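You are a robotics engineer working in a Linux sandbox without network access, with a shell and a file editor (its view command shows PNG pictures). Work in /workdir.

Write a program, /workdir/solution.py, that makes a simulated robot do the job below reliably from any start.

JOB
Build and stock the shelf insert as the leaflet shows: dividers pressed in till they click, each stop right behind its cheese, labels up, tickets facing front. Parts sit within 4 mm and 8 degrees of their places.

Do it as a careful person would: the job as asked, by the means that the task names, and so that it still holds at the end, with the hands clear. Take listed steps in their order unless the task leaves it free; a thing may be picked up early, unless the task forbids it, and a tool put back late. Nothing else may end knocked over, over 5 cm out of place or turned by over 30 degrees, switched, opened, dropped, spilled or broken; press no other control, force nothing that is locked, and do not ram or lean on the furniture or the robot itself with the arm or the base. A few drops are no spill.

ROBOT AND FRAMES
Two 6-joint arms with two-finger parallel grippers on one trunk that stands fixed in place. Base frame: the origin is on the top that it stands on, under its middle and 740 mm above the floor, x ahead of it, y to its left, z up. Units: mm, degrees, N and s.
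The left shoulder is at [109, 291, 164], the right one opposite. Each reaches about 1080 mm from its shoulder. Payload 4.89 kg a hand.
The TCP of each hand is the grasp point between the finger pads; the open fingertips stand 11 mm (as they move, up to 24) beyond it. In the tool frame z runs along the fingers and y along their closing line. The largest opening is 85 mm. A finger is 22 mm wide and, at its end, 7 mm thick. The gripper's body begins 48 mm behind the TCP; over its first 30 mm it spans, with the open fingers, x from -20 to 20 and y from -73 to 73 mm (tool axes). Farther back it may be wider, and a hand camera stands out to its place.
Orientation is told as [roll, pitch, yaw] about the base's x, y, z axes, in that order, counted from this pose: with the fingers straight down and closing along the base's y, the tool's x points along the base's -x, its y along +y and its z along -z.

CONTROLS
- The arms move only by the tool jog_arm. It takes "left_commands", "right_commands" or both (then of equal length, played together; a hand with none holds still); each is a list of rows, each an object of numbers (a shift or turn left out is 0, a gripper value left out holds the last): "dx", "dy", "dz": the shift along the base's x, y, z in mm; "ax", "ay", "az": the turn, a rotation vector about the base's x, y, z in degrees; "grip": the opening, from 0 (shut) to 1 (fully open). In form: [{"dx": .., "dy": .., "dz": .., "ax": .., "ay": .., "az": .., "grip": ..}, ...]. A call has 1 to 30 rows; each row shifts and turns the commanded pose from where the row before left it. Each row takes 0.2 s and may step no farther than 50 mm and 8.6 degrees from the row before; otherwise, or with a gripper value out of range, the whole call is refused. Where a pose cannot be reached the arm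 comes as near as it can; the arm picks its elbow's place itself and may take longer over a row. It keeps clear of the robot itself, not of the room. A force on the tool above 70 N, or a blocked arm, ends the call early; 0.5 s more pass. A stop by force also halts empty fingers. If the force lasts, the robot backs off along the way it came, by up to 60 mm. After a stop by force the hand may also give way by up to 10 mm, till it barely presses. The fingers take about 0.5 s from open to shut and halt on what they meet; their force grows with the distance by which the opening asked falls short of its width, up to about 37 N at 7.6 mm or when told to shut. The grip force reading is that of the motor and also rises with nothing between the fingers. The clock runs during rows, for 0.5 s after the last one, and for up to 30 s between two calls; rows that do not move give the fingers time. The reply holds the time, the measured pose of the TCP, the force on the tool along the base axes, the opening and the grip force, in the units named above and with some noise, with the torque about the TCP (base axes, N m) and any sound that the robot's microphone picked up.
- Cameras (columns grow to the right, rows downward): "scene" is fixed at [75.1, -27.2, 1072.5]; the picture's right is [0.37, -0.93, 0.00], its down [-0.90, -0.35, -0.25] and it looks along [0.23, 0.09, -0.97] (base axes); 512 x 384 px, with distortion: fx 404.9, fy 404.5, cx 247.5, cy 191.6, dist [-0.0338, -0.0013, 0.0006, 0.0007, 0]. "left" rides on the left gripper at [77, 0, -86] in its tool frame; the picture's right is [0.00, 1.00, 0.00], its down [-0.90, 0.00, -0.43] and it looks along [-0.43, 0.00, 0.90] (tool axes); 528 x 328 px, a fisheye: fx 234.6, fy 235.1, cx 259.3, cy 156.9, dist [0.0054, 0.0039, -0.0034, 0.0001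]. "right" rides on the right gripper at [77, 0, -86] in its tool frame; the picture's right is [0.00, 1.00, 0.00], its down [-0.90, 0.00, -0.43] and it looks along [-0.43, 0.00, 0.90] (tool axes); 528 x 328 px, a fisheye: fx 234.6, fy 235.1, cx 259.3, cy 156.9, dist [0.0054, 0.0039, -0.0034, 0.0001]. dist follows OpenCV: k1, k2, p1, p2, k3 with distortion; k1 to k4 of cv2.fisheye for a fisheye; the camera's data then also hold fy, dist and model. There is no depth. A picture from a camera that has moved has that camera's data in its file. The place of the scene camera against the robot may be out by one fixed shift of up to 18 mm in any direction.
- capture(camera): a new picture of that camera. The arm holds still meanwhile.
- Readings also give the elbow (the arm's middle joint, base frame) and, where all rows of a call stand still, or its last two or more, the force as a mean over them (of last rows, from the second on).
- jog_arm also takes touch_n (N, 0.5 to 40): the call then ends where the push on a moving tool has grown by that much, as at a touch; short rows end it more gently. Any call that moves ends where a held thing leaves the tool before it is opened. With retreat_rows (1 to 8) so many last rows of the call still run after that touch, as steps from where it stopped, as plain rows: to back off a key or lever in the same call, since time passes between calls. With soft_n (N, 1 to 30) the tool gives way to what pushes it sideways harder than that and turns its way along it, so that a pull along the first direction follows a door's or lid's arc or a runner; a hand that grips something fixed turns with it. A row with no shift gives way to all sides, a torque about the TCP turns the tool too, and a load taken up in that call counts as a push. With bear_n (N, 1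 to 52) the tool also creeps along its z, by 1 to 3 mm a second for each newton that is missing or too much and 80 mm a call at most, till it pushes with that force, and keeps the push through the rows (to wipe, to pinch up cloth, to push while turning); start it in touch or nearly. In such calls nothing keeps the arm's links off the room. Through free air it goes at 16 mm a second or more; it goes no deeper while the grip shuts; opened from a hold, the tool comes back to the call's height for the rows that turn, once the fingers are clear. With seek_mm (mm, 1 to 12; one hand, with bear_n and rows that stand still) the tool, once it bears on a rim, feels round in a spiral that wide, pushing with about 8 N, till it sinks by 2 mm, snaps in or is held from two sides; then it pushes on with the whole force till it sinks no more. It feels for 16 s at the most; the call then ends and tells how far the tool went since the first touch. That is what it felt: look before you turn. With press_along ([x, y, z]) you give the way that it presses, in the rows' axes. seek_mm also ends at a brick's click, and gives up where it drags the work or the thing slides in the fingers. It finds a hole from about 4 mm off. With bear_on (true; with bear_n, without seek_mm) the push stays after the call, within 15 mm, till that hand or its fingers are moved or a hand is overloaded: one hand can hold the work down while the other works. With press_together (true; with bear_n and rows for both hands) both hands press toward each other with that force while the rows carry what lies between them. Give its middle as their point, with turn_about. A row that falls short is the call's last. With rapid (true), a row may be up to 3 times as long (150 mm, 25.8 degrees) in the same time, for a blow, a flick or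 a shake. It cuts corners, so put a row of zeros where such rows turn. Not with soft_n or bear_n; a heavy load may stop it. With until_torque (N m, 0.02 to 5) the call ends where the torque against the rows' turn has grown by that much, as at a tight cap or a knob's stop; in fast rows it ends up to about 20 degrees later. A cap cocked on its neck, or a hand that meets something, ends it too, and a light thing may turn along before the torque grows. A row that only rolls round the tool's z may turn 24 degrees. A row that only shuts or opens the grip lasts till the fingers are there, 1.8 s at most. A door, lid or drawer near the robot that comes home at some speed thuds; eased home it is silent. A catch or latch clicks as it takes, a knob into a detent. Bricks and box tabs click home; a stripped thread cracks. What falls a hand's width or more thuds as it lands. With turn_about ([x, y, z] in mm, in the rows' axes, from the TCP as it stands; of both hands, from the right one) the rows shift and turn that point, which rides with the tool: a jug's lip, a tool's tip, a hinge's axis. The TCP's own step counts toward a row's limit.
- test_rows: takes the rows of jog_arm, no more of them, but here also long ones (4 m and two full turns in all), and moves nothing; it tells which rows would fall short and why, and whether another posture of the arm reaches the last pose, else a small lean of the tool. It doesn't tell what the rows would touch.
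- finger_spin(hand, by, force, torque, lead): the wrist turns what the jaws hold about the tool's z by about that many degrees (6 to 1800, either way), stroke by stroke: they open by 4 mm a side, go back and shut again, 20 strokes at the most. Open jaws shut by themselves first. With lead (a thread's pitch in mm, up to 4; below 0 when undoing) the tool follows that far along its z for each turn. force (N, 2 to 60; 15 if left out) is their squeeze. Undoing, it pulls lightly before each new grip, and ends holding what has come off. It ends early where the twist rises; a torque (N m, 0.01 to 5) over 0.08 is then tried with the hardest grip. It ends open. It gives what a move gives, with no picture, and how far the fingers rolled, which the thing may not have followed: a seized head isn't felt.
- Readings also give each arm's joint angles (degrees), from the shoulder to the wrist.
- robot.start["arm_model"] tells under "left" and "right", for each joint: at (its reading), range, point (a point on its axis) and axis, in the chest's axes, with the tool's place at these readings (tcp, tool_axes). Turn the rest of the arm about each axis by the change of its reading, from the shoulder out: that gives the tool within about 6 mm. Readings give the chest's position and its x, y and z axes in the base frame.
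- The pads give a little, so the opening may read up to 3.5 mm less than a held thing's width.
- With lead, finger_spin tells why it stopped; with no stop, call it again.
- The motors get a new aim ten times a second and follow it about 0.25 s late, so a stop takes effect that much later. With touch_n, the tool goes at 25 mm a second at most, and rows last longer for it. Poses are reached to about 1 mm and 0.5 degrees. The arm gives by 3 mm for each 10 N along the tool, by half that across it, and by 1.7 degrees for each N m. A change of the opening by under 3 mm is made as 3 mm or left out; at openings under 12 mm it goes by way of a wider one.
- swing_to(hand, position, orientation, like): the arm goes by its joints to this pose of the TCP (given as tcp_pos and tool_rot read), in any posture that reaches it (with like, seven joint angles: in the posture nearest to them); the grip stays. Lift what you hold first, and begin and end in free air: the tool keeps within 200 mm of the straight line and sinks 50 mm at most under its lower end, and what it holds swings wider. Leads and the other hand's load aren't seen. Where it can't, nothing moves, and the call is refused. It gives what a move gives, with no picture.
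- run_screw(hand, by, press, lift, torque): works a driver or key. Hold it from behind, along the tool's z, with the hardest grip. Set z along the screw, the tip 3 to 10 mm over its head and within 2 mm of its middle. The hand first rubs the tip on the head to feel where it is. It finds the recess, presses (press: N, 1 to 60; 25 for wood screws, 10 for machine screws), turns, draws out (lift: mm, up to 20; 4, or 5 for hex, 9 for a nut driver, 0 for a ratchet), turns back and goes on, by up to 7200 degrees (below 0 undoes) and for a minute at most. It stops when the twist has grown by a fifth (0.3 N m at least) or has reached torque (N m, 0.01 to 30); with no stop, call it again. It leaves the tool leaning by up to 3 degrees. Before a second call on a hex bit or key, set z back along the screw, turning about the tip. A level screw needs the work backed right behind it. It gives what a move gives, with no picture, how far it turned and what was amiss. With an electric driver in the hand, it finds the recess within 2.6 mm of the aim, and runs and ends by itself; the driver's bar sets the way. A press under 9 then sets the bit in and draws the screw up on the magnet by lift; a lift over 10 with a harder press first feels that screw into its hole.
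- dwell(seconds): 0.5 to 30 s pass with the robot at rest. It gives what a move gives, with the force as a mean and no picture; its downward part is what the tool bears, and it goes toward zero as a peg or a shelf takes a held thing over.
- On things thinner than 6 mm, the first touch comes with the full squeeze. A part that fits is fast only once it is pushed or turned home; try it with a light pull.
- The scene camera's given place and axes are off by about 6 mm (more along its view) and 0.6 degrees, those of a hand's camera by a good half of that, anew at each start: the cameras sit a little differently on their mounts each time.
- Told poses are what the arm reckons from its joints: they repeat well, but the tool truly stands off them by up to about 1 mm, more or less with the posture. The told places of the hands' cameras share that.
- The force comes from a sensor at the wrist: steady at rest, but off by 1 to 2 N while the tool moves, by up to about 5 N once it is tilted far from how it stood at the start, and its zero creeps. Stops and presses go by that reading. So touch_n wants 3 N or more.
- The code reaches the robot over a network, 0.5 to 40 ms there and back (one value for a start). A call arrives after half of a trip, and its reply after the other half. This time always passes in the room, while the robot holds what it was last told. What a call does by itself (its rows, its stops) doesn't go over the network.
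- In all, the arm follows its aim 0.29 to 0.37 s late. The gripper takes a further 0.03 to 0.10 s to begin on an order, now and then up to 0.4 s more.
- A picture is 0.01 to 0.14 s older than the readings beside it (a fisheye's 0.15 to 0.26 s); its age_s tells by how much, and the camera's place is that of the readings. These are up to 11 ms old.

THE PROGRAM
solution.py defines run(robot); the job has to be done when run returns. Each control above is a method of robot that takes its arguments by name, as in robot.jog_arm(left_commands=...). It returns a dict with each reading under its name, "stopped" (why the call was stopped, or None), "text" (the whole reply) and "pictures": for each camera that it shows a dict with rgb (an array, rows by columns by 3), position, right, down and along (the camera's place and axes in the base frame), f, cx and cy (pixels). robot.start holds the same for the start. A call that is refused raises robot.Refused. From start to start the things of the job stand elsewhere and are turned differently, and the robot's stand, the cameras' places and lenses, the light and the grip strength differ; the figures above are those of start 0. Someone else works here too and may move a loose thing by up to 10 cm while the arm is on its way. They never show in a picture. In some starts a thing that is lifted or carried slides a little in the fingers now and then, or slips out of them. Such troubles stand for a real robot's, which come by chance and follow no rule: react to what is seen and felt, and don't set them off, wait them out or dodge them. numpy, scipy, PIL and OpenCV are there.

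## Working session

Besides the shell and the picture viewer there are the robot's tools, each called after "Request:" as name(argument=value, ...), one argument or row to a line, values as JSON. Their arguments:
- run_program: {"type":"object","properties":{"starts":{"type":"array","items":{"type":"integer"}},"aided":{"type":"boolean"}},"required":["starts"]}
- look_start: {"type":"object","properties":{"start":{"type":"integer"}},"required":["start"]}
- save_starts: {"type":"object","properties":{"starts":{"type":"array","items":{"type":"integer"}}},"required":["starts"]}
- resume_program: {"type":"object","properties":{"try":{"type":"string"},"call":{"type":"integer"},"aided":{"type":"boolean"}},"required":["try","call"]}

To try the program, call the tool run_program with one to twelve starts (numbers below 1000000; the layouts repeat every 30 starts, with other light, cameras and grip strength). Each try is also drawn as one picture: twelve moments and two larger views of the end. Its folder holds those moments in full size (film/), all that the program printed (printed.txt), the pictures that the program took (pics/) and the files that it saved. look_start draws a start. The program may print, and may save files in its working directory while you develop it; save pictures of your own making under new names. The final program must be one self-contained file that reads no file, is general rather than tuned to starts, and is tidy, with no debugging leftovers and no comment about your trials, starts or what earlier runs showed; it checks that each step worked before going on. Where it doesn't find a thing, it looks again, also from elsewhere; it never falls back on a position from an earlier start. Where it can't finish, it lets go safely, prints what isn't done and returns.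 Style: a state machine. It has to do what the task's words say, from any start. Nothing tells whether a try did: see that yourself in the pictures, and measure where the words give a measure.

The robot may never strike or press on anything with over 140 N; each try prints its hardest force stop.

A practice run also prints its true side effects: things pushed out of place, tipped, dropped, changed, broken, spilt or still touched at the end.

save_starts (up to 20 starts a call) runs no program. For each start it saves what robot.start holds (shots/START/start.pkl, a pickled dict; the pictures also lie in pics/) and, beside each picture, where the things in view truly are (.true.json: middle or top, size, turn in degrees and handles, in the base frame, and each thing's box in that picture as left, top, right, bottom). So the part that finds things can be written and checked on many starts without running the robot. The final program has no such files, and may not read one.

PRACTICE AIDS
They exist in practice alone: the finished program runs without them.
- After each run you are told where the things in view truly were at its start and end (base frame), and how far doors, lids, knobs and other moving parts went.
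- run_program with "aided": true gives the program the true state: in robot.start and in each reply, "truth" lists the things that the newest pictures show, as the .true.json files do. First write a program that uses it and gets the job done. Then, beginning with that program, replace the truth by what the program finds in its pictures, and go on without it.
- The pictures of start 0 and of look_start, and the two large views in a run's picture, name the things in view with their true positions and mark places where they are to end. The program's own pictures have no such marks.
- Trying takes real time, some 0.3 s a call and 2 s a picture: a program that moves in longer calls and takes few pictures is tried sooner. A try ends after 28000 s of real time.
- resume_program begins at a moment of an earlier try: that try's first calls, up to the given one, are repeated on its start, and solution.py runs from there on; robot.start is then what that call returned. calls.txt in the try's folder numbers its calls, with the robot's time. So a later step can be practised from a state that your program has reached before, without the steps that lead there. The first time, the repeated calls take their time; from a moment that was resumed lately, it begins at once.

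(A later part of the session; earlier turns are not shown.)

```bash
cd /workdir; sed -n 331,620p dev/vision.py
```

```text
    return np.exp(-0.5 * np.sum((colours / vec(0.6, 0.09, 0.11)) ** 2, -1))


Edges = namedtuple("Edges", "points normals contrast")


def expected_edges(view, boxes, scene, spacing):
    """The edge points of `boxes` that the view should show, with the colour step across each."""
    points, ways = edge_points(boxes, spacing)
    seen = view.sees(points, [*boxes, *scene])
    points, ways = points[seen], ways[seen]
    rays = points - view.eye
    across = unit(np.cross(rays, ways)) * np.linalg.norm(rays, axis=1)[:, None] / view.picture["f"]
    before, after = (shades(view.eye, unit(rays + sign * across), [*boxes, *scene, *view.gripper]) for sign in (-1, 1))
    contrast = np.nan_to_num(after - before)
    pixels = view.project(points)
    normals = unit((view.project(points + ways) - pixels)[:, ::-1] * vec(-1, 1))
    normals *= np.sign(np.sum((view.project(points + across) - pixels) * normals, 1))[:, None]
    end_on = np.linalg.norm(np.cross(unit(rays), ways), axis=1) < 0.15
    keep = (np.linalg.norm(contrast, axis=1) > 0.2) & ~end_on
    return Edges(points[keep], normals[keep], contrast[keep])


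def find_edges(view, edges, reach):
    """How far, in pixels along its normal, each edge lies from its expected place; and its weight."""
    steps = np.arange(-reach - 1, reach + 1.01, 0.5)
    lines = view.project(edges.points)[:, None] + steps[:, None] * edges.normals[:, None]
    size, colours = np.linalg.norm(edges.contrast, axis=1), view.sample(lines)
    profile = np.einsum("nsc,nc->ns", colours, unit(edges.contrast))
    slope = (profile[:, 2:] - profile[:, :-2]) * view.inside(lines[:, 1:-1], 1)
    in_light = slope * np.exp(GAMMA * colours[:, 1:-1, 0])  # A blurred edge is steepest at its true place in light.
    before, here, after = in_light[:, :-2], in_light[:, 1:-1], in_light[:, 2:]
    steps = steps[2:-2]
    strength = np.where((here > before) & (here >= after), slope[:, 1:-1], 0) / np.minimum(size, 0.8)[:, None]
    best = (np.minimum(strength, 0.4) * np.exp(-0.5 * (steps / reach) ** 2)).argmax(1)
    n = np.arange(len(best))
    bend = np.minimum(before[n, best] - 2 * here[n, best] + after[n, best], -1e-9)
    offset = steps[best] + 0.25 * np.clip((before[n, best] - after[n, best]) / bend, -1, 1)
    return offset, np.clip((strength[n, best] - 0.05) / 0.1, 0, 1)


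def small_move(points, frame, way):
    """How points move for 1 mm along (ways 0 to 2) or 1 degree about (3 to 5) one of a frame's axes."""
    if way < 3:
        return np.broadcast_to(frame.axes[:, way], points.shape)
    return np.cross(np.radians(frame.axes[:, way - 3]), points - frame.origin)


ON_TABLE, ANY_WAY = (0, 1, 5), (0, 1, 2, 3, 4, 5)
Match = namedtuple("Match", "pose share count")


def fit(boxes, guess, views, scene=(), free=ON_TABLE, reaches=(6, 4, 3, 2, 2), spacing=3.0, calibrate=False):
    """Moves boxes in their `free` ways (and the camera's mount) till their edges lie on those of the pictures."""
    agreed = np.zeros(1)
    for reach in reaches:
        slopes, offsets, weights, slacks = [], [], [], []
        for view in views:
            edges = expected_edges(view, moved(boxes, guess), scene, spacing)
            if len(edges.points) == 0:
                continue
            moves = [small_move(edges.points, guess, way) for way in free]
            if calibrate:
                moves += [-small_move(edges.points, Pose(view.eye, view.axes), way) for way in range(6)]
            shifts = view.project(edges.points + 0.1 * np.array(moves)) - view.project(edges.points)
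            slopes.append(np.sum(shifts * edges.normals, 2).T / 0.1)
            offset, weight = find_edges(view, edges, reach)
            offsets.append(offset)
            weights.append(weight)
            slacks.append(0.6 + 0.5 * view.picture["f"] / np.linalg.norm(edges.points - view.eye, axis=1))
        if not slopes:
            return Match(guess, 0.0, 0)
        slope, offset, weight, slack = map(np.concatenate, (slopes, offsets, weights, slacks))
        step = np.zeros(slope.shape[1])
        for scale in reach * vec(0.6, 0.45, 0.35, 0.35):
            w = weight / (1 + ((offset - slope @ step) / (scale * slack)) ** 2) ** 2
            step = np.linalg.solve(slope.T @ (slope * w[:, None]) + 0.3 * np.eye(len(step)), slope.T @ (w * offset))
        twist = np.zeros(6)
        twist[list(free)] = step[:len(free)]
        guess = guess @ Pose(twist[:3], spin(twist[3:]))
        if calibrate:
            views[0].camera.mount += step[len(free):]
        agreed = weight * (np.abs(offset - slope @ step) < slack)
    return Match(guess, float(agreed.mean()), len(agreed))


def tint(boxes, views, scene=()):
    """How well the pictures show the boxes' colours where they should, from 0 to 1."""
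    inside = np.random.default_rng(0).uniform(-0.85, 0.85, (60, 3))
    points = np.vstack([b.pose.origin + (inside * b.half) @ b.pose.axes.T for b in boxes])
    scores = [np.zeros(1)]
    for view in views:
        rays = unit(points - view.eye)
        index = cast(view.eye, rays, [*boxes, *scene, *view.gripper])[1]
        seen = (index >= 0) & (index < len(boxes)) & view.inside(view.project(points))
        scores.append(likeness(view.colours(points[seen]), shades(view.eye, rays[seen], boxes)))
    return float(np.nanmean(np.concatenate(scores)))


CELL = 4.0


def guesses(boxes, yaws, views, scene, area, count):
    """The poses on the table at which the boxes' top faces best explain the colours in the views."""
    radius = CELL * (np.linalg.norm(outline(boxes)[:, :2], axis=1).max() // CELL + 4)
    local = np.stack(np.meshgrid(*[np.arange(-radius, radius + 1, CELL)] * 2, indexing="ij"), -1)
    eyes = np.c_[local.reshape(-1, 2), np.full(local[..., 0].size, 1000.0)]
    depth, index, _ = cast(eyes, np.tile(-UP, (len(eyes), 1)), boxes)
    height = np.round(1000 - np.minimum(depth, 1000)).reshape(local.shape[:2])
    index = index.reshape(local.shape[:2])
    rim = (cv2.dilate(np.uint8(index >= 0), np.ones((7, 7))) > 0) & (index < 0)
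    colour = np.array([b.colour or "" for b in boxes] + [""])[index]
    layers = [(rim, "wood", 0.0)]
    for name, level in sorted(set(zip(colour[colour != ""], height[colour != ""] // 40))):
        mask = (colour == name) & (height // 40 == level)
        layers.append((mask, name, height[mask].mean()))

    grid = np.stack(np.meshgrid(*[np.arange(a, b, CELL) for a, b in zip(area[0] - radius, area[1] + radius)],
                                indexing="ij"), -1)
    maps, solid = [], [b for b in scene if np.sort(b.half)[1] > 20 and b.half.min() > 0.1]
    for _, name, z in layers:
        points = np.c_[grid.reshape(-1, 2), np.full(grid[..., 0].size, z)]
        alike, looks = np.zeros((len(views), len(points))), np.full(len(points), 0.3)
        for view, row in zip(views, alike):
            seen = view.sees(points, solid)
            colours = view.colours(points[seen])
            wood = woodiness(colours)
            row[seen] = wood if name == "wood" else likeness(colours, COLOURS[name]) * (1 - wood)
            looks += seen
        merged = 0.6 + 0.4 * alike.max(0) if name == "wood" else alike.sum(0) / looks
        maps.append(np.float32(merged.reshape(grid.shape[:2])))

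    scores = np.zeros((len(yaws), *grid.shape[:2]), np.float32)
    for yaw, score in zip(yaws, scores):
        warp = cv2.getRotationMatrix2D((radius / CELL,) * 2, yaw, 1)
        around, *within = (cv2.filter2D(layer, -1, cv2.warpAffine(np.float32(mask), warp, mask.shape))
                           / mask.sum() ** 0.5 for (mask, _, _), layer in zip(layers, maps))
        score[:] = around * sum(within)
    scores *= np.all((grid >= area[0]) & (grid <= area[1]), -1)
    found = []
    for _ in range(count):
        k, i, j = np.unravel_index(scores.argmax(), scores.shape)
        found.append(pose(*grid[i, j], 0, yaws[k]))
        alike = np.abs(wrap(yaws - yaws[k], yaws[-1] + 7.5 if yaws[0] == 0 else 360)) < 40
        scores[alike[:, None, None] & (np.linalg.norm(grid - grid[i, j], axis=-1) < 0.7 * radius)] = 0
    return found


def search(boxes, yaws, views, scene, area):
    """The best match for boxes that stand upright anywhere in an area of the table."""
    matches = [fit(boxes, guess, views, scene, reaches=(9, 6, 4, 2), spacing=5.0)
               for guess in guesses(boxes, yaws, views, scene, area, 6)]
    best = max(matches, key=lambda m: m.share * tint(moved(boxes, m.pose), views, scene) * m.count / (m.count + 30))
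    return fit(boxes, best.pose, views, scene, reaches=(3, 2, 2))


class Evidence:
    """Where a view shows a lost part's colours (up to 1) and where it shows the known scene (down to -1)."""

    def __init__(self, view, part, scene):
        self.view = view
        colours = view.image[::2, ::2] - view.camera.wood
        shape = colours.shape[:2]
        pixels = 2.0 * np.indices(shape).reshape(2, -1)[::-1].T
        boxes = [TABLE, MAST, *scene, *view.gripper]
        depth, index, up = (a.reshape(shape) for a in cast(view.eye, view.rays(pixels), boxes))
        names = np.array([b.colour or "" for b in boxes] + [""])[index]
        known = np.zeros(shape)
        for name in set(names.flat) - {""}:
            for level in np.unique(np.round(up[names == name])):
                near = cv2.dilate(np.uint8((names == name) & (np.round(up) == level)), np.ones((5, 5))) > 0
                alike = (woodiness(colours[near]) if name == "wood"
                         else likeness(colours[near], COLOURS[name] + SHADE * (1 - level), 0.2))
                known[near] = np.maximum(known[near], alike)
        wanted = np.max([likeness(colours, COLOURS[b.colour] + SHADE * shade)
                         for b in part.boxes for shade in (0, 0.5, 1)], 0)
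        vote = np.sqrt(wanted) * (1 - known) - known * (1 - wanted)
        vote *= ~np.isin(names, ("", "paper", "ink")) & view.inside(pixels, 6).reshape(shape)
        self.votes, self.depth = cv2.GaussianBlur(vote, (0, 0), 0.8), depth

    def at(self, points):
        pixels = np.rint(self.view.project(points) / 2).astype(int)
        u, v = (np.clip(pixels[..., i], 0, self.votes.shape[1 - i] - 1) for i in (0, 1))
        return self.votes[v, u] * (np.linalg.norm(points - self.view.eye, axis=-1) < self.depth[v, u] + 4)


def face_points(boxes, spacing):
    """Points over the faces of the boxes, and each one's share of its face's area, along the normal."""
    points, areas = [], []
    for b, normal in itertools.product([b for b in boxes if b.half.min() > 0.1], AXES):
        counts = np.where(normal, 1, np.ceil(2 * b.half / spacing)).astype(int)
        cells = np.stack(np.meshgrid(*[(np.arange(n) + 0.5) * 2 / n - 1 for n in counts]), -1).reshape(-1, 3)
        points.append(b.pose.origin + ((cells + normal) * b.half) @ b.pose.axes.T)
        areas.append(np.tile(b.pose.axes @ normal * np.prod(np.where(normal, 1, 2 * b.half / counts)), (len(cells), 1)))
    return np.vstack(points), np.vstack(areas)


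def votes_for(part, middles, axes, evidence):
    """For many poses at once: the evidence's votes on points of the part, each weighted by the area seen there."""
    face = np.sort(part.size)[1:].prod()
    points, areas = face_points(part.boxes, face ** 0.5 / 5.5)
    points = middles[:, None] + (points - part.middle) @ axes.transpose(0, 2, 1)
    areas = areas @ axes.transpose(0, 2, 1) / face / len(evidence)
    votes = [e.at(points) * np.maximum(np.sum(areas * unit(e.view.eye - points), -1), 0) for e in evidence]
    return np.hstack([*votes, 0.05 * np.minimum(points[..., 2].min(1, keepdims=True) + 2, 0)])


def tumbled_guesses(part, evidence, area, spots=4, tries=6):
    """Poses, turned in any way, that the evidence bears out best: random searches from the likeliest spots."""
    rng = np.random.default_rng(0)
    heights = np.arange(2, 90, 12.0) + np.min(part.size) / 4
    grid = np.stack(np.meshgrid(*[np.arange(a, b, 6.0) for a, b in zip(*area)], heights, indexing="ij"), -1)
    votes = cv2.GaussianBlur(sum(e.at(grid) for e in evidence), (0, 0), 1.5)
    seeds = []
    for _ in range(spots):
        seeds += [grid[np.unravel_index(votes.argmax(), votes.shape)]] * tries
        votes[np.linalg.norm((grid - seeds[-1])[..., :2], axis=-1) < 35] = -np.inf
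    count, rows = len(seeds), np.arange(len(seeds))
    middles = np.array(seeds)
    axes = np.array([swing(AXES[i], UP) for i in (1, 1, 1, 0, 2, 2)] * spots)
    for shift, lean, yaw in zip(np.geomspace(14, 1.2, 16), np.geomspace(30, 2, 16), np.geomspace(120, 2, 16)):
        size = rng.uniform(0, 1.3, (count, 40, 1)) * (np.arange(40) > 0)[:, None]
        turns = rng.normal(size=(count, 40, 3)) * size * vec(lean, lean, yaw)
        turns[:, ::2, :2] = 0
        new_middles = middles[:, None] + rng.normal(size=(count, 40, 3)) * size * shift
        new_axes = spin(turns.reshape(-1, 3)).reshape(count, 40, 3, 3) @ axes[:, None]
        scores = votes_for(part, new_middles.reshape(-1, 3), new_axes.reshape(-1, 3, 3), evidence)
        scores = scores.sum(1).reshape(count, 40)
        best = scores.argmax(1)
        middles, axes = new_middles[rows, best], new_axes[rows, best]
    return [Pose(middles[i] - axes[i] @ part.middle, axes[i]) for i in np.argsort(-scores.max(1))]


def flat_guesses(part, views, scene, area):
    """The best pose on the bare table for each face that the part can rest on."""
    lies = [Pose(height / 2 * UP, swing(up, UP)) @ Pose(-part.middle, EYE)
            for up, height in zip(EYE, part.size) if height < 3 * part.size.min()]
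    return [search(moved(part.boxes, lie), HALF_TURN, views, scene, area).pose @ lie for lie in lies]


def rested(part, place, scene):
    """The pose set down on what lies just below it, and levelled if the part then lies flat on that."""
    upmost = max(AXES @ place.axes.T, key=lambda axis: axis[2])
    level = place @ part.about_middle(place.axes.T @ swing(upmost, UP) @ place.axes)
    on_edge = np.abs(upmost @ place.axes) @ part.size > 3 * part.size.min()
    for candidate in (level, place) if upmost[2] > (0.9997 if on_edge else 0.995) else (place,):
        points = outline(moved(part.boxes, candidate), 3.0)
        fall = cast(points + 3 * UP, np.tile(-UP, (len(points), 1)), [TABLE, *scene])[0].min() - 3
        if -1.5 < fall < 4.5:
            return candidate.shifted(-fall * UP)
    return place


def refine(part, guess, views, scene, reaches, prints=()):
    """Fits a part that is free to move in any way."""
    about_middle = Pose(part.middle, EYE)
    boxes = moved([*part.boxes, *prints], ~about_middle)
    match = fit(boxes, guess @ about_middle, views, scene, ANY_WAY, reaches, 2.0)
    return match._replace(pose=match.pose @ ~about_middle)


def locate(part, views, scene, area, hints):
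    """The best match for a part that may lie in any way, and how far the colours there are for it, from -1 to 1."""
    evidence = [Evidence(view, part, scene) for view in views]

    def votes(match):
        return votes_for(part, match.pose.at(*part.middle)[None], match.pose.axes[None], evidence)

    def merit(match):
        in_the_open = distance(match.pose.at(*part.middle)[None], [TABLE, *scene])[0] > 0
        return in_the_open, match.share ** 4 * votes(match).sum()

    starts = hints + flat_guesses(part, views, scene, area) + tumbled_guesses(part, evidence, area)[:8]
    best = max((refine(part, start, views, scene, (8, 5, 3, 2)) for start in starts), key=merit)
    ways = [refine(part, best.pose @ way, views, scene, (8, 6, 4, 3, 2, 2), part.prints) for way in part.lookalikes()]
    best = max(ways, key=lambda match: part.marks(match, views, scene))
    return best._replace(pose=rested(part, best.pose, scene)), votes(best).sum() / (np.abs(votes(best)).sum() + 0.03)
```

```bash
cd /workdir; cat dev/parts.py dev/arm.py dev/build.py
```

```text
# --------------------------------------------------------------- the parts

MAX_OPENING, WIDEST_GRASP, DEEPEST_GRASP = 85.0, 75.0, 39.0

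# `hand` is the hand's pose in the part's frame, and `rest` the part's direction that is to point up if it is put
# aside. `steps` counts how often the part must be taken anew before it can go in.
Grasp = namedtuple("Grasp", "hand width opening steps cost rest")


class Part(Thing):
    """A thing to go into the deck: x runs along it, and y is the way that the fingers close on it."""
    play = 4.3

    def __init__(self, name, boxes, size):
        super().__init__(name, boxes, HALF_TURN)
        self.size = vec(*size)
        self.middle = self.size * UP / 2
        self.target = self.home = None
        self.prints, self.sightings, self.unread = [], [], False

    @property
    def confirmed(self):
        """Whether the last two searches found it in the same place."""
        return len(self.sightings) > 1 and np.linalg.norm(self.sightings[-1] - self.sightings[-2]) < 3

    def about_middle(self, axes):
        return Pose(self.middle - axes @ self.middle, axes)

    def lookalikes(self):
        """The turns that leave the part's outline about the same."""
        return [self.about_middle(axes) for axes in (EYE, turn(180), turn(0, 180), turn(0, 0, 180))]

    def marks(self, match, views, scene):
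        """How well the pictures show the part to lie this way round."""
        return match.share * tint(moved(self.boxes, match.pose), views, scene)

    def is_at(self, place, target):
        """Judged by its top, which shows best: both ends at their height, and the middle in its place."""
        error, (length, _, height) = ~target @ place, self.size
        ends = np.array([error.at(x, 0, height) for x in (-length / 2, length / 2)]) - height * UP
        return (np.abs(ends[:, 2]).max() < 5.5 and np.linalg.norm(ends.mean(0)[:2]) < self.play
                and abs(error.yaw) < 7 and error.tilt < 15)

    def pinch(self, up, across, depth, offset, spare, steps, cost, rest=UP):
        """The grasp with the fingertips `depth` below the part's highest point along `up`."""
        side, width = np.cross(across, up), np.abs(across) @ self.size
        tip = self.middle + up * (np.abs(up) @ self.size / 2 - depth) + side * offset
        hand = Pose(tip + up * finger_reach(width), np.c_[side, across, up])
        return Grasp(hand, width, min(width + spare, MAX_OPENING), steps, cost, rest)

    def depth(self, grasp):
        """How far the fingertips reach below the top."""
        return self.size[2] + finger_reach(grasp.width) - grasp.hand.origin[2]

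    def squared(self, held):
        """The part's pose in a hand once the fingers have lined it up between them."""
        across = max(AXES @ held.axes.T, key=lambda axis: axis[1])
        axes = swing(across, EYE[1]) @ held.axes
        return Pose(held.at(*self.middle) * vec(1, 0, 1) - axes @ self.middle, axes)


class Plate(Part):
    play = 6.5

    def __init__(self, name, size, boxes=None):
        super().__init__(name, boxes or [box(0, 0, size[0], size[1], 0, size[2], name)], size)

    def grasps(self, steps):
        """By its faces at the top edge; else by faces or edges so that the other hand can take it, or else anyhow."""
        for across, up in itertools.product(AXES, AXES):
            by_faces, on_top = across[1] != 0, up[2] == 1
            if across @ up or not (by_faces or up[1]) or np.abs(across) @ self.size > WIDEST_GRASP:
                continue
            extent, breadth = np.abs(up) @ self.size, np.abs(np.cross(across, up)) @ self.size
            depths = (min(25, extent - 22), 12) if by_faces else (extent + 7, extent + 1.5)
            offsets = [x for x in (0, -13, 13, -30, 30, -45, 45) if abs(x) < breadth / 2 - 7]
            for (worse, depth), offset in itertools.product(enumerate(depths), offsets):
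                grasp = self.pinch(up, across, depth, offset, 17 if by_faces else 12, steps,
                                   1.5 * worse + abs(offset) / 10, unit(up + across) if by_faces else up)
                if by_faces and on_top and abs(offset) < 15:
                    if steps == 0:
                        yield grasp
                elif steps == 2 or (steps == 1 and any(self.second_grasps(grasp.hand, grasp.opening))):
                    yield grasp

    def second_grasps(self, hand, opening):
        """The grasps at the top edge that a second hand can take while this one holds the plate."""
        if abs(hand.axes[2, 2]) < 0.5:
            first = moved(hand_boxes(opening), hand)
            yield from (g for g in sorted(self.grasps(0), key=lambda g: g.cost)
                        if gap(first, moved(hand_boxes(g.opening), g.hand)) > 4)


class Divider(Plate):
    def __init__(self):
        super().__init__("divider", (130, 3.8, 46))

    def sighted(self, place, view):
        """The pose moved lengthwise, so that the foot's near end lies where the picture turns dark."""
        way = place.axes[:, 0] * np.sign((view.eye - place.origin) @ place.axes[:, 0])
        shifts = np.arange(-12, 12, 0.2)
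        line = view.project(place.origin + (self.size[0] / 2 + shifts[:, None]) * way)
        brightness = np.exp(view.sample(line[None])[0, :, 0]) / view.inside(line)
        steps = np.nan_to_num(brightness[:-6] - brightness[6:], posinf=0, neginf=0)
        return place.shifted(way * shifts[3 + steps.argmax()]) if steps.max() > 0.2 else place

    def rounding(self, place, corner, views, scene):
        """How much of a corner is cut off: 0 for an unseen one, less for a sharp one."""
        inward = unit(np.sign(self.middle - corner))
        line = corner + np.r_[-4, np.arange(0.4, 3, 0.5), 8][:, None] * inward
        cuts, weights = [0.0], [0.3]
        for view in views:
            faces = [place.origin + (line + vec(0, y, 0)) @ place.axes.T for y in (-1.8, 1.8)]
            if view.sees(np.vstack(faces)[[1, -2]], scene).all():
                colours = view.sample(view.project(np.array(faces)))
                outside, contrast = colours[:, 0].mean(0), colours[:, -1].mean(0) - colours[:, 0].mean(0)
                cover = np.clip((colours[:, 1:-1] - outside) @ contrast / (contrast @ contrast + 1e-6), 0, 1)
                cuts.append(0.7 - cover.min(0).mean())
                weights.append(min(1.0, contrast @ contrast / 0.2))
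        return np.average(cuts, weights=weights)

    def marks(self, match, views, scene):
        """The top corners are rounded, the one at the back the most."""
        x, _, z = self.size * vec(0.5, 0, 1)
        corners = ((vec(x, 0, z), 1.3), (vec(-x, 0, z), 0.7), (vec(x, 0, 0), -1), (vec(-x, 0, 0), -1))
        return sum(weight * self.rounding(match.pose, corner, views, scene) for corner, weight in corners)


class Stop(Plate):
    def __init__(self):
        super().__init__("stop", (50, 6, 68), [box(0, 0, 49.5, 5, 12, 67.7, "stop"), box(0, 0, 30, 5, 0, 12, "stop")])


class Ticket(Plate):
    """Its front, which looks along -y, has the name at the top, the price below that and a blank foot."""

    def __init__(self, cheese):
        super().__init__(cheese + " ticket", (50, 3, 42))

    def marks(self, match, views, scene):
        """Above 0 where the print shows the right way up; 0 where the front is out of sight."""
        x, z = (a.ravel() for a in np.meshgrid(np.arange(-17, 18.0), np.arange(3, 40.0)))
        weight = 1.0 * (((z > 14) & (z < 26)) | (z > 32)) - 2.0 * (z < 10)
        points = match.pose.origin + np.c_[x, np.full_like(x, -self.size[1] / 2), z] @ match.pose.axes.T
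        scores = []
        for view in views:
            seen = view.sees(points, scene)
            if seen.mean() > 0.4 and unit(view.eye - points.mean(0)) @ match.pose.axes[:, 1] < -0.3:
                brightness = view.colours(points[seen])[:, 0]
                scores.append(np.mean(weight[seen] * (np.percentile(brightness, 70) - brightness)) - 0.025)
        return float(np.mean(scores)) if scores else 0.0


class Cheese(Part):
    def __init__(self, name):
        size = length, width, height = CHEESE_LENGTH[name], 53.0, 60.0
        inset = 2 * CHEESE_ROUNDING[name]
        super().__init__(name, [box(0, 0, length - inset, width - inset, 0, height - 1.5, name),
                                decal(0, 0, 0.76 * length - 2.1, 33.1, height - 0.7, name + " label")], size)
        sticker = [decal(0, 26.5, 0.46 * length, 37, 0, "sticker"), decal(0, 48.5, 0.46 * length, 7, 0, "sticker band")]
        self.prints = moved(sticker, pose(0.1 * length, (inset - width) / 2, roll=90))

    def lookalikes(self):
        return [self.about_middle(axes) for axes in Rotation.create_group("O").as_matrix()]

    def marks(self, match, views, scene):
        """How far the label and the price sticker on one side explain the colours within each face."""
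        boxes = moved(self.boxes + self.prints, match.pose)
        points, areas = face_points(boxes[:1], 4.0)
        gain = 0.0
        for view, normal in itertools.product(views, AXES @ match.pose.axes.T):
            face = points[unit(areas) @ normal > 0.9]
            face = face + 0.12 * (face.mean(0) - face)
            slant, seen = unit(view.eye - face.mean(0)) @ normal, face[view.sees(face, scene)]
            if slant > 0.15 and len(seen) > 30:
                shown, due = ((colours - colours.mean(0)) * vec(1, 3, 3) for colours in
                              (view.colours(seen), shades(view.eye, unit(seen - view.eye), boxes)))
                gain += slant ** 0.5 * np.sum(due * (shown - 0.3 * due)) / len(face)
        return gain / len(views) + 0.5 * match.share

    def quarter_turns(self, up):
        """How often the cheese must be turned over from lying with this direction up."""
        if up[2] == 1:
            return 0
        return 1 if up[0] or (up[1] and self.size[0] < WIDEST_GRASP) else 2

    def grasps(self, steps):
        """From above across its width; else at a slant, to put it aside with its label nearer to the top."""
        for across in AXES[np.abs(AXES) @ self.size < WIDEST_GRASP]:
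            if steps == 0 and across[1]:
                for cost, (depth, spare) in enumerate(((19, 18), (10, 18), (10, 6), (5.5, 5))):
                    yield self.pinch(UP, across, depth, 0, spare, 0, 2 * cost)
            for angle in range(0, 360, 15):
                up = spin(across * angle) @ np.roll(across, 1)
                rest = min(AXES[AXES @ up > 0.7], key=self.quarter_turns)
                if steps == 1 + self.quarter_turns(rest):
                    to_middle = np.abs(up) @ self.size / 2
                    for cost, (short, spare) in enumerate(((0, 16), (11, 16), (20, 8))):
                        depth = min(to_middle - short, DEEPEST_GRASP - short / 2)
                        yield self.pinch(up, across, depth, 0, spare, steps, 2 * cost, rest)


# ------------------------------------------------------------------ moving

ROW_SHIFT, ROW_TURN, ROWS_PER_CALL, AIM_GRAIN = 45.0, 8.0, 30, 0.45
WRIST_OFFSET, WRIST_RANGE, INNERMOST = 133.0, 166.0, 230.0
STILL = {"dz": 0.0}
SWEPT = outline([*hand_boxes(MAX_OPENING), box(0, 0, 130, 55, -75, 0, None)], 20.0)


class Arm:
    """One arm. Its poses have z up the fingers and y along their closing line."""

    def __init__(self, robot, side):
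        self.robot, self.side, self.sign = robot, side, 1 if side == "left" else -1
        self.base = vec(*robot.start["arm_model"][side]["point"][0][:2], 0)
        self.camera, self.reply = Camera(), robot.start
        self.aim, self.clicks, self.obstacles = self.pose, 0, [MAST]

    def reading(self, name):
        return self.reply[f"{self.side}_{name}"]

    @property
    def pose(self):
        return Pose(vec(*self.reading("tcp_pos")), turn(*self.reading("tool_rot")[::-1]))

    @property
    def opening(self):
        return float(self.reading("width"))

    def heading(self, angle, radius):
        """The hand's yaw with the wrist in mid range."""
        return angle + self.sign * np.degrees(np.arcsin(min(1.0, WRIST_OFFSET / radius)))

    def polar(self, hand):
        """A pose as angle, radius and height about the arm's base, wrist angle and lean."""
        offset = hand.origin - self.base
        angle, radius = wrap(bearing(offset) - self.sign * 20) + self.sign * 20, np.hypot(*offset[:2])
        wrist = wrap(hand.yaw - self.heading(angle, radius))
        return vec(angle, radius, offset[2], wrist, *rotvec(turn(-hand.yaw) @ hand.axes))

    def unpolar(self, angle, radius, z, wrist=0.0, *lean):
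        return Pose(self.base + turn(angle) @ vec(radius, 0, z),
                    turn(self.heading(angle, radius) + wrist) @ spin(lean or np.zeros(3)))

    def viewpoints(self, point, height, yaws=(-110, 0, 110), back=30.0):
        """Hand poses from which the camera sees a point from several sides."""
        above = Pose(vec(*point[:2], height), EYE)
        heading = self.heading(*self.polar(above)[:2])
        return [above @ pose(yaw=heading + yaw) @ pose(-back) for yaw in yaws]

    def arc(self, goal, pull, step=0.9):
        """Poses along a way round the arm's base, bowed inwards by `pull`, that never winds the wrist past its ends."""
        a, b = self.polar(self.aim), self.polar(goal)
        length = np.linalg.norm([np.radians(b[0] - a[0]) * max(a[1], b[1]), *(b - a)[1:3]]) + 2 * pull
        angle = np.linalg.norm([b[0] + b[3] - a[0] - a[3], *(b - a)[4:]])
        shares = np.linspace(0, 1, int(max(length / ROW_SHIFT, angle / ROW_TURN) / step) + 2)[1:]
        path = a + np.outer(shares, b - a)
        path[:, 1] -= np.clip(path[:, 1] - INNERMOST, 0, pull * np.sin(np.pi * shares))
        return [self.unpolar(*point) for point in path]

    def way(self, goal, step=0.9):
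        """The least bowed arc on which the hand and any load keep off the obstacles."""
        def merit(pull):
            points = np.vstack([hand.origin + SWEPT @ hand.axes.T for hand in self.arc(goal, pull)])
            return min(distance(points, self.obstacles).min(), 30) - pull / 20

        return self.arc(goal, max((0, 50, 100, 150, 220), key=merit), step)

    def rows(self, poses, longest=ROW_SHIFT, widest=ROW_TURN):
        rows = []
        for start, goal in zip([self.aim, *poses], poses):
            twist = np.r_[goal.origin - start.origin, rotvec(goal.axes @ start.axes.T)]
            count = int(max(np.linalg.norm(twist[:3]) / longest, np.linalg.norm(twist[3:]) / widest)) + 1
            rows += [dict(zip(("dx", "dy", "dz", "ax", "ay", "az"), (twist / count).tolist())) for _ in range(count)]
        return rows

    def within(self, hand):
        """A rough test of reach that needs no question to the robot."""
        wrist = hand.at(0, 0, 250) - self.base
        return 180 < np.hypot(*wrist[:2]) < 900 and abs(self.polar(hand)[3]) < WRIST_RANGE

    def can_travel(self, goal, *further):
        if not self.within(goal):
            return False
        rows = self.rows(self.way(goal, step=3.0) + list(further), 4000.0, 170.0)
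        return "fall short" not in self.robot.test_rows(**{f"{self.side}_commands": rows})["text"]

    def jog(self, rows, **options):
        self.reply = self.robot.jog_arm(**{f"{self.side}_commands": rows}, **options)
        self.clicks += "snap" in self.reply["text"]
        return self.reply["stopped"]

    def move(self, *poses, opening=None, step=ROW_SHIFT, **options):
        """Goes straight from pose to pose; tells whether the hand got there."""
        rows = self.rows(poses, step) + [STILL] * 2
        if opening is not None:
            rows[0]["grip"] = float(np.clip(opening / MAX_OPENING, 0, 1))
        stopped = any(self.jog(rows[i:i + ROWS_PER_CALL], **options) for i in range(0, len(rows), ROWS_PER_CALL))
        miss = self.pose.origin - poses[-1].origin
        arrived = not stopped and np.linalg.norm(miss) < 4
        self.aim = poses[-1].shifted(miss - np.clip(miss, -AIM_GRAIN, AIM_GRAIN)) if arrived else self.pose
        return arrived

    def travel(self, goal, opening=None):
        return self.move(*self.way(goal), opening=opening)

    def unpark(self):
        return self.travel(self.unpolar(-self.sign * 10, 420, 350))

    def park(self):
        """Swings up and round to the side, out of the other arm's way."""
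        angle, radius, _, wrist = self.polar(self.aim)[:4]
        for goal in ((angle, min(radius, 480), 330, wrist), (self.sign * 10, 420, 350), (self.sign * 140, 520, 330)):
            self.travel(self.unpolar(*goal), MAX_OPENING)

    def press(self, force):
        self.jog([STILL] * 4, bear_n=force)
        self.aim = self.pose

    def grip(self, opening):
        self.jog([{"grip": float(np.clip(opening / MAX_OPENING, 0, 1))}, STILL, STILL])

    def look(self):
        picture = self.robot.capture(camera=self.side)["pictures"][self.side]
        return View(picture, self.camera, moved(gripper_boxes(self.opening), self.pose))
import sys,re
# build.py [debug] [drop=P] : dev build with logs (and forced test drops), or the clean final file
args=sys.argv[1:]
s=''.join(open('/workdir/dev/'+f+'.py').read() for f in ('vision','parts','arm','job'))
if 'debug' in args:
    s+=open('/workdir/dev/debug.py').read()
    for a in args:
        if '=' in a: s+='\n_OPT[%r]=%s'%tuple(a.split('=',1))
else:
    s=re.sub(r'(?m)^ *log\(.*\n','',s)
open('/workdir/solution.py','w').write(s+('' if s.endswith('\n') else '\n'))
```

```bash
cd /workdir; sed -n 1,400p dev/job.py
```

```text
# ---------------------------------------------------------------- the job

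class State(enum.Enum):
    CLEAR = enum.auto()
    SURVEY = enum.auto()
    READ = enum.auto()
    CHOOSE = enum.auto()
    APPROACH = enum.auto()
    GRASP = enum.auto()
    CARRY = enum.auto()
    INSERT = enum.auto()
    PRESS = enum.auto()
    TAMP = enum.auto()
    SET_DOWN = enum.auto()
    CHECK = enum.auto()
    LOCATE = enum.auto()
    NUDGE = enum.auto()
    MAKE_ROOM = enum.auto()
    HAND_OVER = enum.auto()
    PUT_ASIDE = enum.auto()
    INSPECT = enum.auto()
    STOW = enum.auto()


class Stuck(Exception):
    """The job cannot go on."""


Find = namedtuple("Find", "local carrier certainty unread")

SURVEYS = ([pose(380, y, 350, 90) for y in (100, -70, -240, -410)],
           [pose(330, -420, 350), pose(430, -250, 350), pose(300, -60, 350, -60), pose(380, 150, 350)])
MEETINGS = [pose(x, y, 230, yaw) for yaw in (0, -25, 25) for x, y in ((360, 0), (420, 0), (330, 80), (330, -80))]
HEADROOM, HOVER, NUDGE, STEEPEST = 22.0, 70.0, 38.0, 52.0
ROUGH_SHARE, GOOD_SHARE, SURE_SHARE, SURE_COLOUR = 0.15, 0.42, 0.6, 0.7
MAX_TRIES, MAX_INSPECTIONS = 36, 4
SLOT_DEPTH, ENTRY = DECK_TOP - SLOT_FLOOR, 6.5
SLOT_PECKS = [(0, 0), (0, 0), (0, -0.9), (0, 0.9), (1.4, 0), (-1.4, 0), (1.4, 0.9), (-1.4, -0.9), (1.4, -0.9),
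              (-1.4, 0.9), (0, -1.7), (0, 1.7), (2.8, 0), (-2.8, 0), (4.2, 0), (-4.2, 0)]
LANE_PECKS = [(0, 0), (2, 0), (-2, 0), (0, 2), (0, -2), (4, 0), (-4, 0), (0, 0)]


class Job:
    def __init__(self, robot):
        self.robot = robot
        self.left, self.right = Arm(robot, "left"), Arm(robot, "right")
        self.arm, self.calibrated = self.right, set()
        self.deck = Thing("deck", deck_boxes())
        self.leaflet = Thing("leaflet", leaflet_boxes(), np.arange(-45, 46, 7.5))
        self.divider_rack = Thing("divider rack", divider_rack_boxes(), HALF_TURN)
        self.tag_rack = Thing("tag rack", tag_rack_boxes())
        self.dividers, self.stops = [Divider() for _ in DIVIDER_SEATS], [Stop() for _ in STOP_SEATS]
        self.tickets, self.cheeses = [Ticket(n) for n in CHEESE_LENGTH], [Cheese(n) for n in CHEESE_LENGTH]
        self.parts = self.dividers + self.stops + self.tickets + self.cheeses
        self.fixtures = [self.deck, self.divider_rack, self.tag_rack]
        self.bases = [box(*arm.base[:2], 160, 160, 0, 300, None) for arm in (self.left, self.right)]
        self.rack(self.dividers, DIVIDER_SEATS, self.divider_rack)
        self.rack(self.stops, STOP_SEATS, self.tag_rack)
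        self.views, self.tries, self.inspections = [], Counter(), 0
        self.part, self.grasp, self.second_go = None, None, False
        self.trail, self.nudged, self.misses, self.in_the_way, self.fast = [], [], [], [], set()

    def run(self):
        state = State.CLEAR
        try:
            while state is not None:
                state = getattr(self, "on_" + state.name.lower())()
        except (Stuck, self.robot.Refused) as trouble:
            print("Stopped:", trouble)
            self.let_go()
        missing = [part.name for part in self.parts if not self.done(part)]
        print("Not done: " + ", ".join(missing) if missing else "The shelf insert is built and stocked.")

    def let_go(self):
        """Puts down what the hand holds and takes the hand away."""
        with contextlib.suppress(Stuck, self.robot.Refused):
            if self.part is not None and self.part.carrier is self.arm and self.holding():
                self.on_put_aside()
        with contextlib.suppress(self.robot.Refused):
            self.on_stow()

    def count_try(self):
        self.tries[self.part] += 1
        if self.tries[self.part] > MAX_TRIES:
            raise Stuck(f"the {self.part.name} could not be put in")

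    # ----- what is where

    @staticmethod
    def rack(parts, seats, rack):
        for part, seat in zip(parts, seats):
            part.home = (seat, rack)
            part.put(seat, rack)

    def assembly(self, thing):
        """A thing's boxes and those of what rides on it, in its own frame."""
        return thing.boxes + [b for p in self.parts if p.carrier is thing for b in moved(p.boxes, p.local)]

    def scene(self, *without):
        """The boxes of all known things but these and what rides on them."""
        return [b for t in (self.leaflet, *self.fixtures, *self.parts)
                if t not in without and t.carrier not in without for b in t.placed()]

    def refit(self, thing, views):
        """Corrects a thing's place and heading from pictures; tells whether it was there."""
        level = Pose(thing.pose.origin, EYE)
        match = fit(moved(self.assembly(thing), ~level @ thing.pose), level, views, self.scene(thing))
        there = match.share > GOOD_SHARE and match.count > 30
        log("refit", thing.name, P(~level @ match.pose), round(match.share, 2), match.count)
        if there:
            thing.put(match.pose @ ~level @ thing.pose)
        return there

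    def spot(self, thing, views, area=TABLE_TOP, enough=GOOD_SHARE):
        """Searches pictures for a thing that stands on the table; tells whether it was found."""
        match = search(self.assembly(thing), thing.yaws, views, self.scene(thing), area)
        log("spot", thing.name, P(match.pose), round(match.share, 2), match.count)
        if match.share < (enough if self.arm in self.calibrated else ROUGH_SHARE) or match.count < 60:
            return False
        former_yaw = 0.0 if thing.pose is None else thing.pose.yaw
        turned = thing.yaws is HALF_TURN and abs(wrap(match.pose.yaw - former_yaw)) > 90
        thing.put(match.pose @ pose(yaw=180 * turned))
        return True

    def tour(self, poses):
        return [self.arm.look() for hand in poses
                if self.clearance(hand, MAX_OPENING) > 8 and self.arm.can_travel(hand) and self.arm.travel(hand)]

    def find(self, thing):
        """Looks for the deck or a rack round its last place, then over the whole table."""
        self.rise(250)
        centre = thing.pose.origin
        if self.spot(thing, self.tour(self.arm.viewpoints(centre, 290)), (centre[:2] - 150, centre[:2] + 150)):
            return
        if not any(self.spot(thing, self.tour(poses)) for poses in SURVEYS):
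            raise Stuck(f"the {thing.name} was not found")

    def follow(self, views):
        """Corrects the places of the things that stand free, and seeks those that should be in view but are not."""
        for thing in self.fixtures + [c for c in self.cheeses if c.carrier is None and c.pose is not None]:
            centre = thing.pose.origin
            if sum(view.sees(centre[None])[0] for view in views) > 1 and not self.refit(thing, views):
                self.spot(thing, views, (centre[:2] - 130, centre[:2] + 130))

    def verify(self, part, place, views):
        """Whether pictures show a part in a place."""
        match = refine(part, place, views, self.scene(part), (6, 4, 3, 2, 2))
        log("verify", part.name, P(~place @ match.pose), round(match.share, 2), match.count)
        return match.share > GOOD_SHARE and match.count > 40 and part.is_at(match.pose, place)

    def lose(self, *places):
        """Gives the part up as lying somewhere along these places."""
        self.trail = list(places)
        self.part.put(None)
        return State.LOCATE

    def dropped(self):
        return self.lose(self.trail[0], self.arm.pose.origin)

    # ----- the arms

    @property
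    def other(self):
        return self.left if self.arm is self.right else self.right

    def arms_for(self, point):
        """Both arms, the handier one first."""
        return sorted((self.left, self.right),
                      key=lambda arm: abs(np.linalg.norm(point - arm.base) - 480) - 150 * (arm is self.arm))

    def use(self, arm):
        """Parks the other arm beside the table and brings this one over the deck."""
        if arm is not self.arm:
            self.rise()
            self.arm.park()
            self.arm = arm
            if not (arm.unpark() and arm.travel(self.deck.pose @ pose(z=300), MAX_OPENING)):
                raise Stuck(f"the {arm.side} arm cannot come to the deck")
        if arm not in self.calibrated and not self.calibrate([]):
            self.find(self.deck)
            if not self.calibrate([]):
                raise Stuck(f"the {arm.side} camera does not show the deck clearly")

    def calibrate(self, views):
        """Finds how the camera sits on the hand from views of the deck, high and low and from three sides."""
        side, deck, camera = self.arm.sign * 90, self.deck, self.arm.camera
        if not views:
            views = self.tour([deck.pose @ pose(0, y, 320, -side) for y in (-side * 1.2, side * 1.6)])
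            camera.balance(views)
        views = views + self.tour([deck.pose @ pose(20, 0, 145, yaw) for yaw in (-side, 0, side)])
        match = fit(self.assembly(deck), deck.pose, views, self.scene(deck), ON_TABLE, (12, 8, 5, 3, 2, 2), 3.0, True)
        log("calibrate", P(match.pose), match.share, camera.mount)
        if match.share < SURE_SHARE:
            camera.mount[:] = 0
            return False
        deck.put(match.pose)
        self.calibrated.add(self.arm)
        return True

    def clearance(self, hand, opening):
        """The least distance from the hand to the table and to any thing but the part."""
        boxes = moved(hand_boxes(opening), hand)
        near = [b for b in self.scene(self.part, self.arm) if b.half.min() > 0.1
                and distance(hand.at(0, 0, 100)[None], [b])[0] < 250]
        return min(outline(boxes)[:, 2].min(), gap(boxes, [MAST, *near]))

    def over(self, hand):
        """The pose straight above at which the hand and its load clear all things."""
        load = hand_boxes(0) + [b for p in self.parts if p.carrier is self.arm for b in moved(p.boxes, p.local)]
        top = outline(self.scene(self.leaflet, self.arm), 20.0)[:, 2].max()
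        return hand.shifted(UP * max(0.0, top + HEADROOM - outline(moved(load, hand))[:, 2].min()))

    def rise(self, height=0.0):
        hand = self.over(self.arm.aim)
        hand = hand.shifted(UP * max(0.0, height - hand.origin[2]))
        if hand.origin[2] > self.arm.aim.origin[2] + 1:
            self.arm.move(hand)

    def can_go(self, hand, *further):
        return self.arm.can_travel(self.over(hand), hand, *further)

    def go(self, hand, opening=None):
        """Crosses the table above all things and comes down to a pose."""
        return self.arm.travel(self.over(hand), opening) and self.arm.move(hand)

    def hand_for(self, place):
        return place @ ~self.part.local

    def holding(self):
        return self.arm.opening > max(self.grasp.width - 4.5, 1.2)

    def take(self, arm, grasp):
        """Closes a hand on the part; tells whether the fingers halted at its width."""
        arm.grip(0 if grasp.width < 12 else grasp.width - 8)
        if max(grasp.width - 4.5, 1.2) < arm.opening < grasp.width + 2.5:
            self.part.put(self.part.squared(~arm.pose @ self.part.pose), arm)
            return True
        arm.grip(grasp.opening)
        return False

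    def feel(self, place, start, end=-3.0):
        """Lowers the held part over a place from one height towards another; tells at which it came to rest."""
        arm, above = self.arm, self.hand_for(place.shifted(start * UP))
        arm.move(arm.aim.shifted(UP * max(0.0, above.origin[2] - arm.aim.origin[2])), above)
        if self.holding():
            arm.move(self.hand_for(place.shifted(end * UP)), step=3.0, touch_n=5)
        log("at", P(~place @ self.part.pose))
        return (self.part.pose.origin - place.origin)[2]

    # ----- the states: getting to know the table

    def on_clear(self):
        for arm in (self.left, self.right):
            x, y, z = arm.aim.origin
            if not arm.move(Pose(vec(min(x, 450), y, max(z, 350)), arm.aim.axes), opening=MAX_OPENING):
                raise Stuck(f"the {arm.side} hand cannot rise")
        self.left.park()
        return State.SURVEY

    def on_survey(self):
        """Finds the deck, the leaflet, the racks and the cheeses."""
        wanted = [self.leaflet, *self.fixtures, *self.cheeses]
        for poses, enough in zip(SURVEYS * 2, np.linspace(GOOD_SHARE, ROUGH_SHARE, 4)):
            self.views = self.views[-4:] * bool(self.calibrated) + self.tour(poses)
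            self.arm.camera.balance(self.views)
            if self.calibrated or (self.spot(self.deck, self.views) and self.calibrate(self.views)):
                wanted = [t for t in wanted if t.pose is None and not self.spot(t, self.views, enough=enough)]
            if not wanted:
                return State.READ
        raise Stuck("not found: " + ", ".join(t.name for t in wanted))

    def on_read(self):
        """Takes the lanes' order from the leaflet's plan view, and tells the tickets apart by colour."""
        def drawn(order):
            patches = [decal(56, PLAN_Y + PLAN_PITCH * (i - 1), 16, 20, 0.5, c.name) for i, c in enumerate(order)]
            return tint(moved(patches, self.leaflet.pose @ SHEET), self.views, self.scene(self.leaflet))

        def racked(order):
            boxes = [b for t, seat in zip(order, TICKET_SEATS) for b in moved(t.boxes, self.tag_rack.pose @ seat)]
            return tint(boxes, self.views, self.scene())

        lanes = max(itertools.permutations(self.cheeses), key=drawn)
        self.rack(max(itertools.permutations(self.tickets), key=racked), TICKET_SEATS, self.tag_rack)
        log("lanes", [c.name for c in lanes], np.sort([drawn(o) for o in itertools.permutations(self.cheeses)])[-2:])
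        for divider, y in zip(self.dividers, DIVIDER_YS):
            divider.target = pose(DIVIDER_X, y, SLOT_FLOOR)
        for cheese, ticket, stop in zip(self.cheeses, self.tickets, self.stops):
            y = LANE_YS[lanes.index(cheese)]
            stop_x = min(x for x in STOP_XS if x - 3 > LIP_BACK + cheese.size[0])
            stop.target, ticket.target = pose(stop_x, y, SLOT_FLOOR, -90), pose(TICKET_X, y, SLOT_FLOOR, -90)
            cheese.target = pose((LIP_BACK + stop_x - 3) / 2, y, DECK_TOP)
        self.parts[-3:] = lanes[0], lanes[2], lanes[1]
        self.left.obstacles = self.right.obstacles = [MAST, *self.leaflet.placed()]
        self.use(self.left)
        return State.CHOOSE

    # ----- the states: putting a part in

    def on_choose(self):
        if self.in_the_way:
            self.part = self.in_the_way[0]
            return State.APPROACH
        self.part = next((part for part in self.parts if not self.done(part)), None)
        if self.part is None:
            return State.INSPECT
        return State.TAMP if self.part.carrier is self.deck else State.APPROACH

    def done(self, part):
        return part.carrier is self.deck and (part in self.fast or not isinstance(part, Divider))

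    def crowded(self):
        """Whether a cheese in the next lane leaves room for no more than the fingertips."""
        return self.part in self.cheeses and any(
            c.carrier is self.deck and abs(c.target.origin[1] - self.part.target.origin[1]) < 70 for c in self.cheeses)

    def has_failed(self, arm, hand):
        return any(arm is other and np.linalg.norm(hand.origin - former.origin) < 4
                   and np.linalg.norm(rotvec(hand.axes @ former.axes.T)) < 8 for other, former in self.misses)

    def clear_grasps(self, arm, place, steps):
        """The grasps by which an arm can take the part from a place without touching anything; the easiest first."""
        part = self.part

        def effort(grasp):
            hands = [at @ grasp.hand for at in (place, self.deck.pose @ part.target)[:2 - bool(steps)]]
            return grasp.cost + hands[0].tilt / 15 + sum(abs(arm.polar(hand)[3]) for hand in hands) / 150

        too_deep = 11 if steps == 0 and self.crowded() else np.inf
        grasps = [g for g in part.grasps(steps) if (place @ g.hand).tilt < STEEPEST and part.depth(g) < too_deep]
        for grasp in sorted(grasps, key=effort):
            hand = place @ grasp.hand
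            if (arm.within(hand) and not self.has_failed(arm, hand)
                    and self.clearance(hand @ pose(z=2), grasp.opening) > 1):
                yield grasp

    def can_fetch(self, hand):
        return self.can_go(hand @ pose(z=HOVER), hand @ pose(z=-5), hand.shifted(90 * UP))

    def plan(self):
        """Chooses the arm and the grasp with the fewest steps to follow."""
        place = self.part.pose
        for steps, arm in itertools.product(range(4), self.arms_for(place.origin)):
            for grasp in self.clear_grasps(arm, place, steps):
                self.use(arm)
                if self.can_fetch(place @ grasp.hand):
                    log("plan", self.part.name, arm.side, P(place @ grasp.hand), "steps", steps, "cost", grasp.cost, "width", grasp.width, P(grasp.hand))
                    return grasp
        return None

    def on_approach(self):
        """Hovers over the part and looks whether it still is where it was."""
        part, whole = self.part, self.part.carrier or self.part
        self.count_try()
        self.rise()
        self.grasp = self.plan()
        if self.grasp is None:
            return State.NUDGE
        if not self.go(part.pose @ self.grasp.hand @ pose(z=HOVER), self.grasp.opening):
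            self.misses.append((self.arm, part.pose @ self.grasp.hand))
            return State.APPROACH
        for height in (HOVER, 36):
            before = part.pose
            self.arm.move(before @ self.grasp.hand @ pose(z=height), touch_n=10)
            if not (self.refit(whole, [self.arm.look()]) or (whole is part and part.confirmed)):
                if whole is part:
                    return self.lose(before.origin)
                self.find(whole)
                return State.APPROACH
            if np.linalg.norm(part.pose.origin - before.origin) > 8:
                return State.APPROACH
            if whole is part and isinstance(part, Plate) and abs(before.axes[2, 1]) < 0.9:
                part.put(before)
        return State.GRASP

    def on_grasp(self):
        part, arm, grasp = self.part, self.arm, self.grasp
        hand, racked = part.pose @ grasp.hand, part.carrier is not None
        arm.move(hand @ pose(z=33), hand, touch_n=8)
        self.trail = [part.pose.at(*part.middle)]
        if np.linalg.norm(arm.pose.origin - hand.origin) > 4 or not self.take(arm, grasp):
            self.misses.append((arm, hand))
            arm.move(hand @ pose(z=40))
            return State.APPROACH if racked and self.tries[part] < 3 else self.lose(*self.trail)
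        self.fast.discard(part)
        self.second_go = False
        only_aside = part in self.in_the_way
        self.in_the_way = [other for other in self.in_the_way if other is not part]
        arm.move(arm.aim.shifted(15 * (part.pose.axes[:, 2] if grasp.steps == 0 else UP)))
        self.rise()
        if not self.holding():
            return self.dropped()
        if only_aside or grasp.steps > isinstance(part, Plate):
            return State.PUT_ASIDE
        return State.HAND_OVER if grasp.steps else State.CARRY

    def on_carry(self):
        """Brings the part over its place, and looks at the deck and at how the part sits in the fingers."""
        part, arm = self.part, self.arm
```

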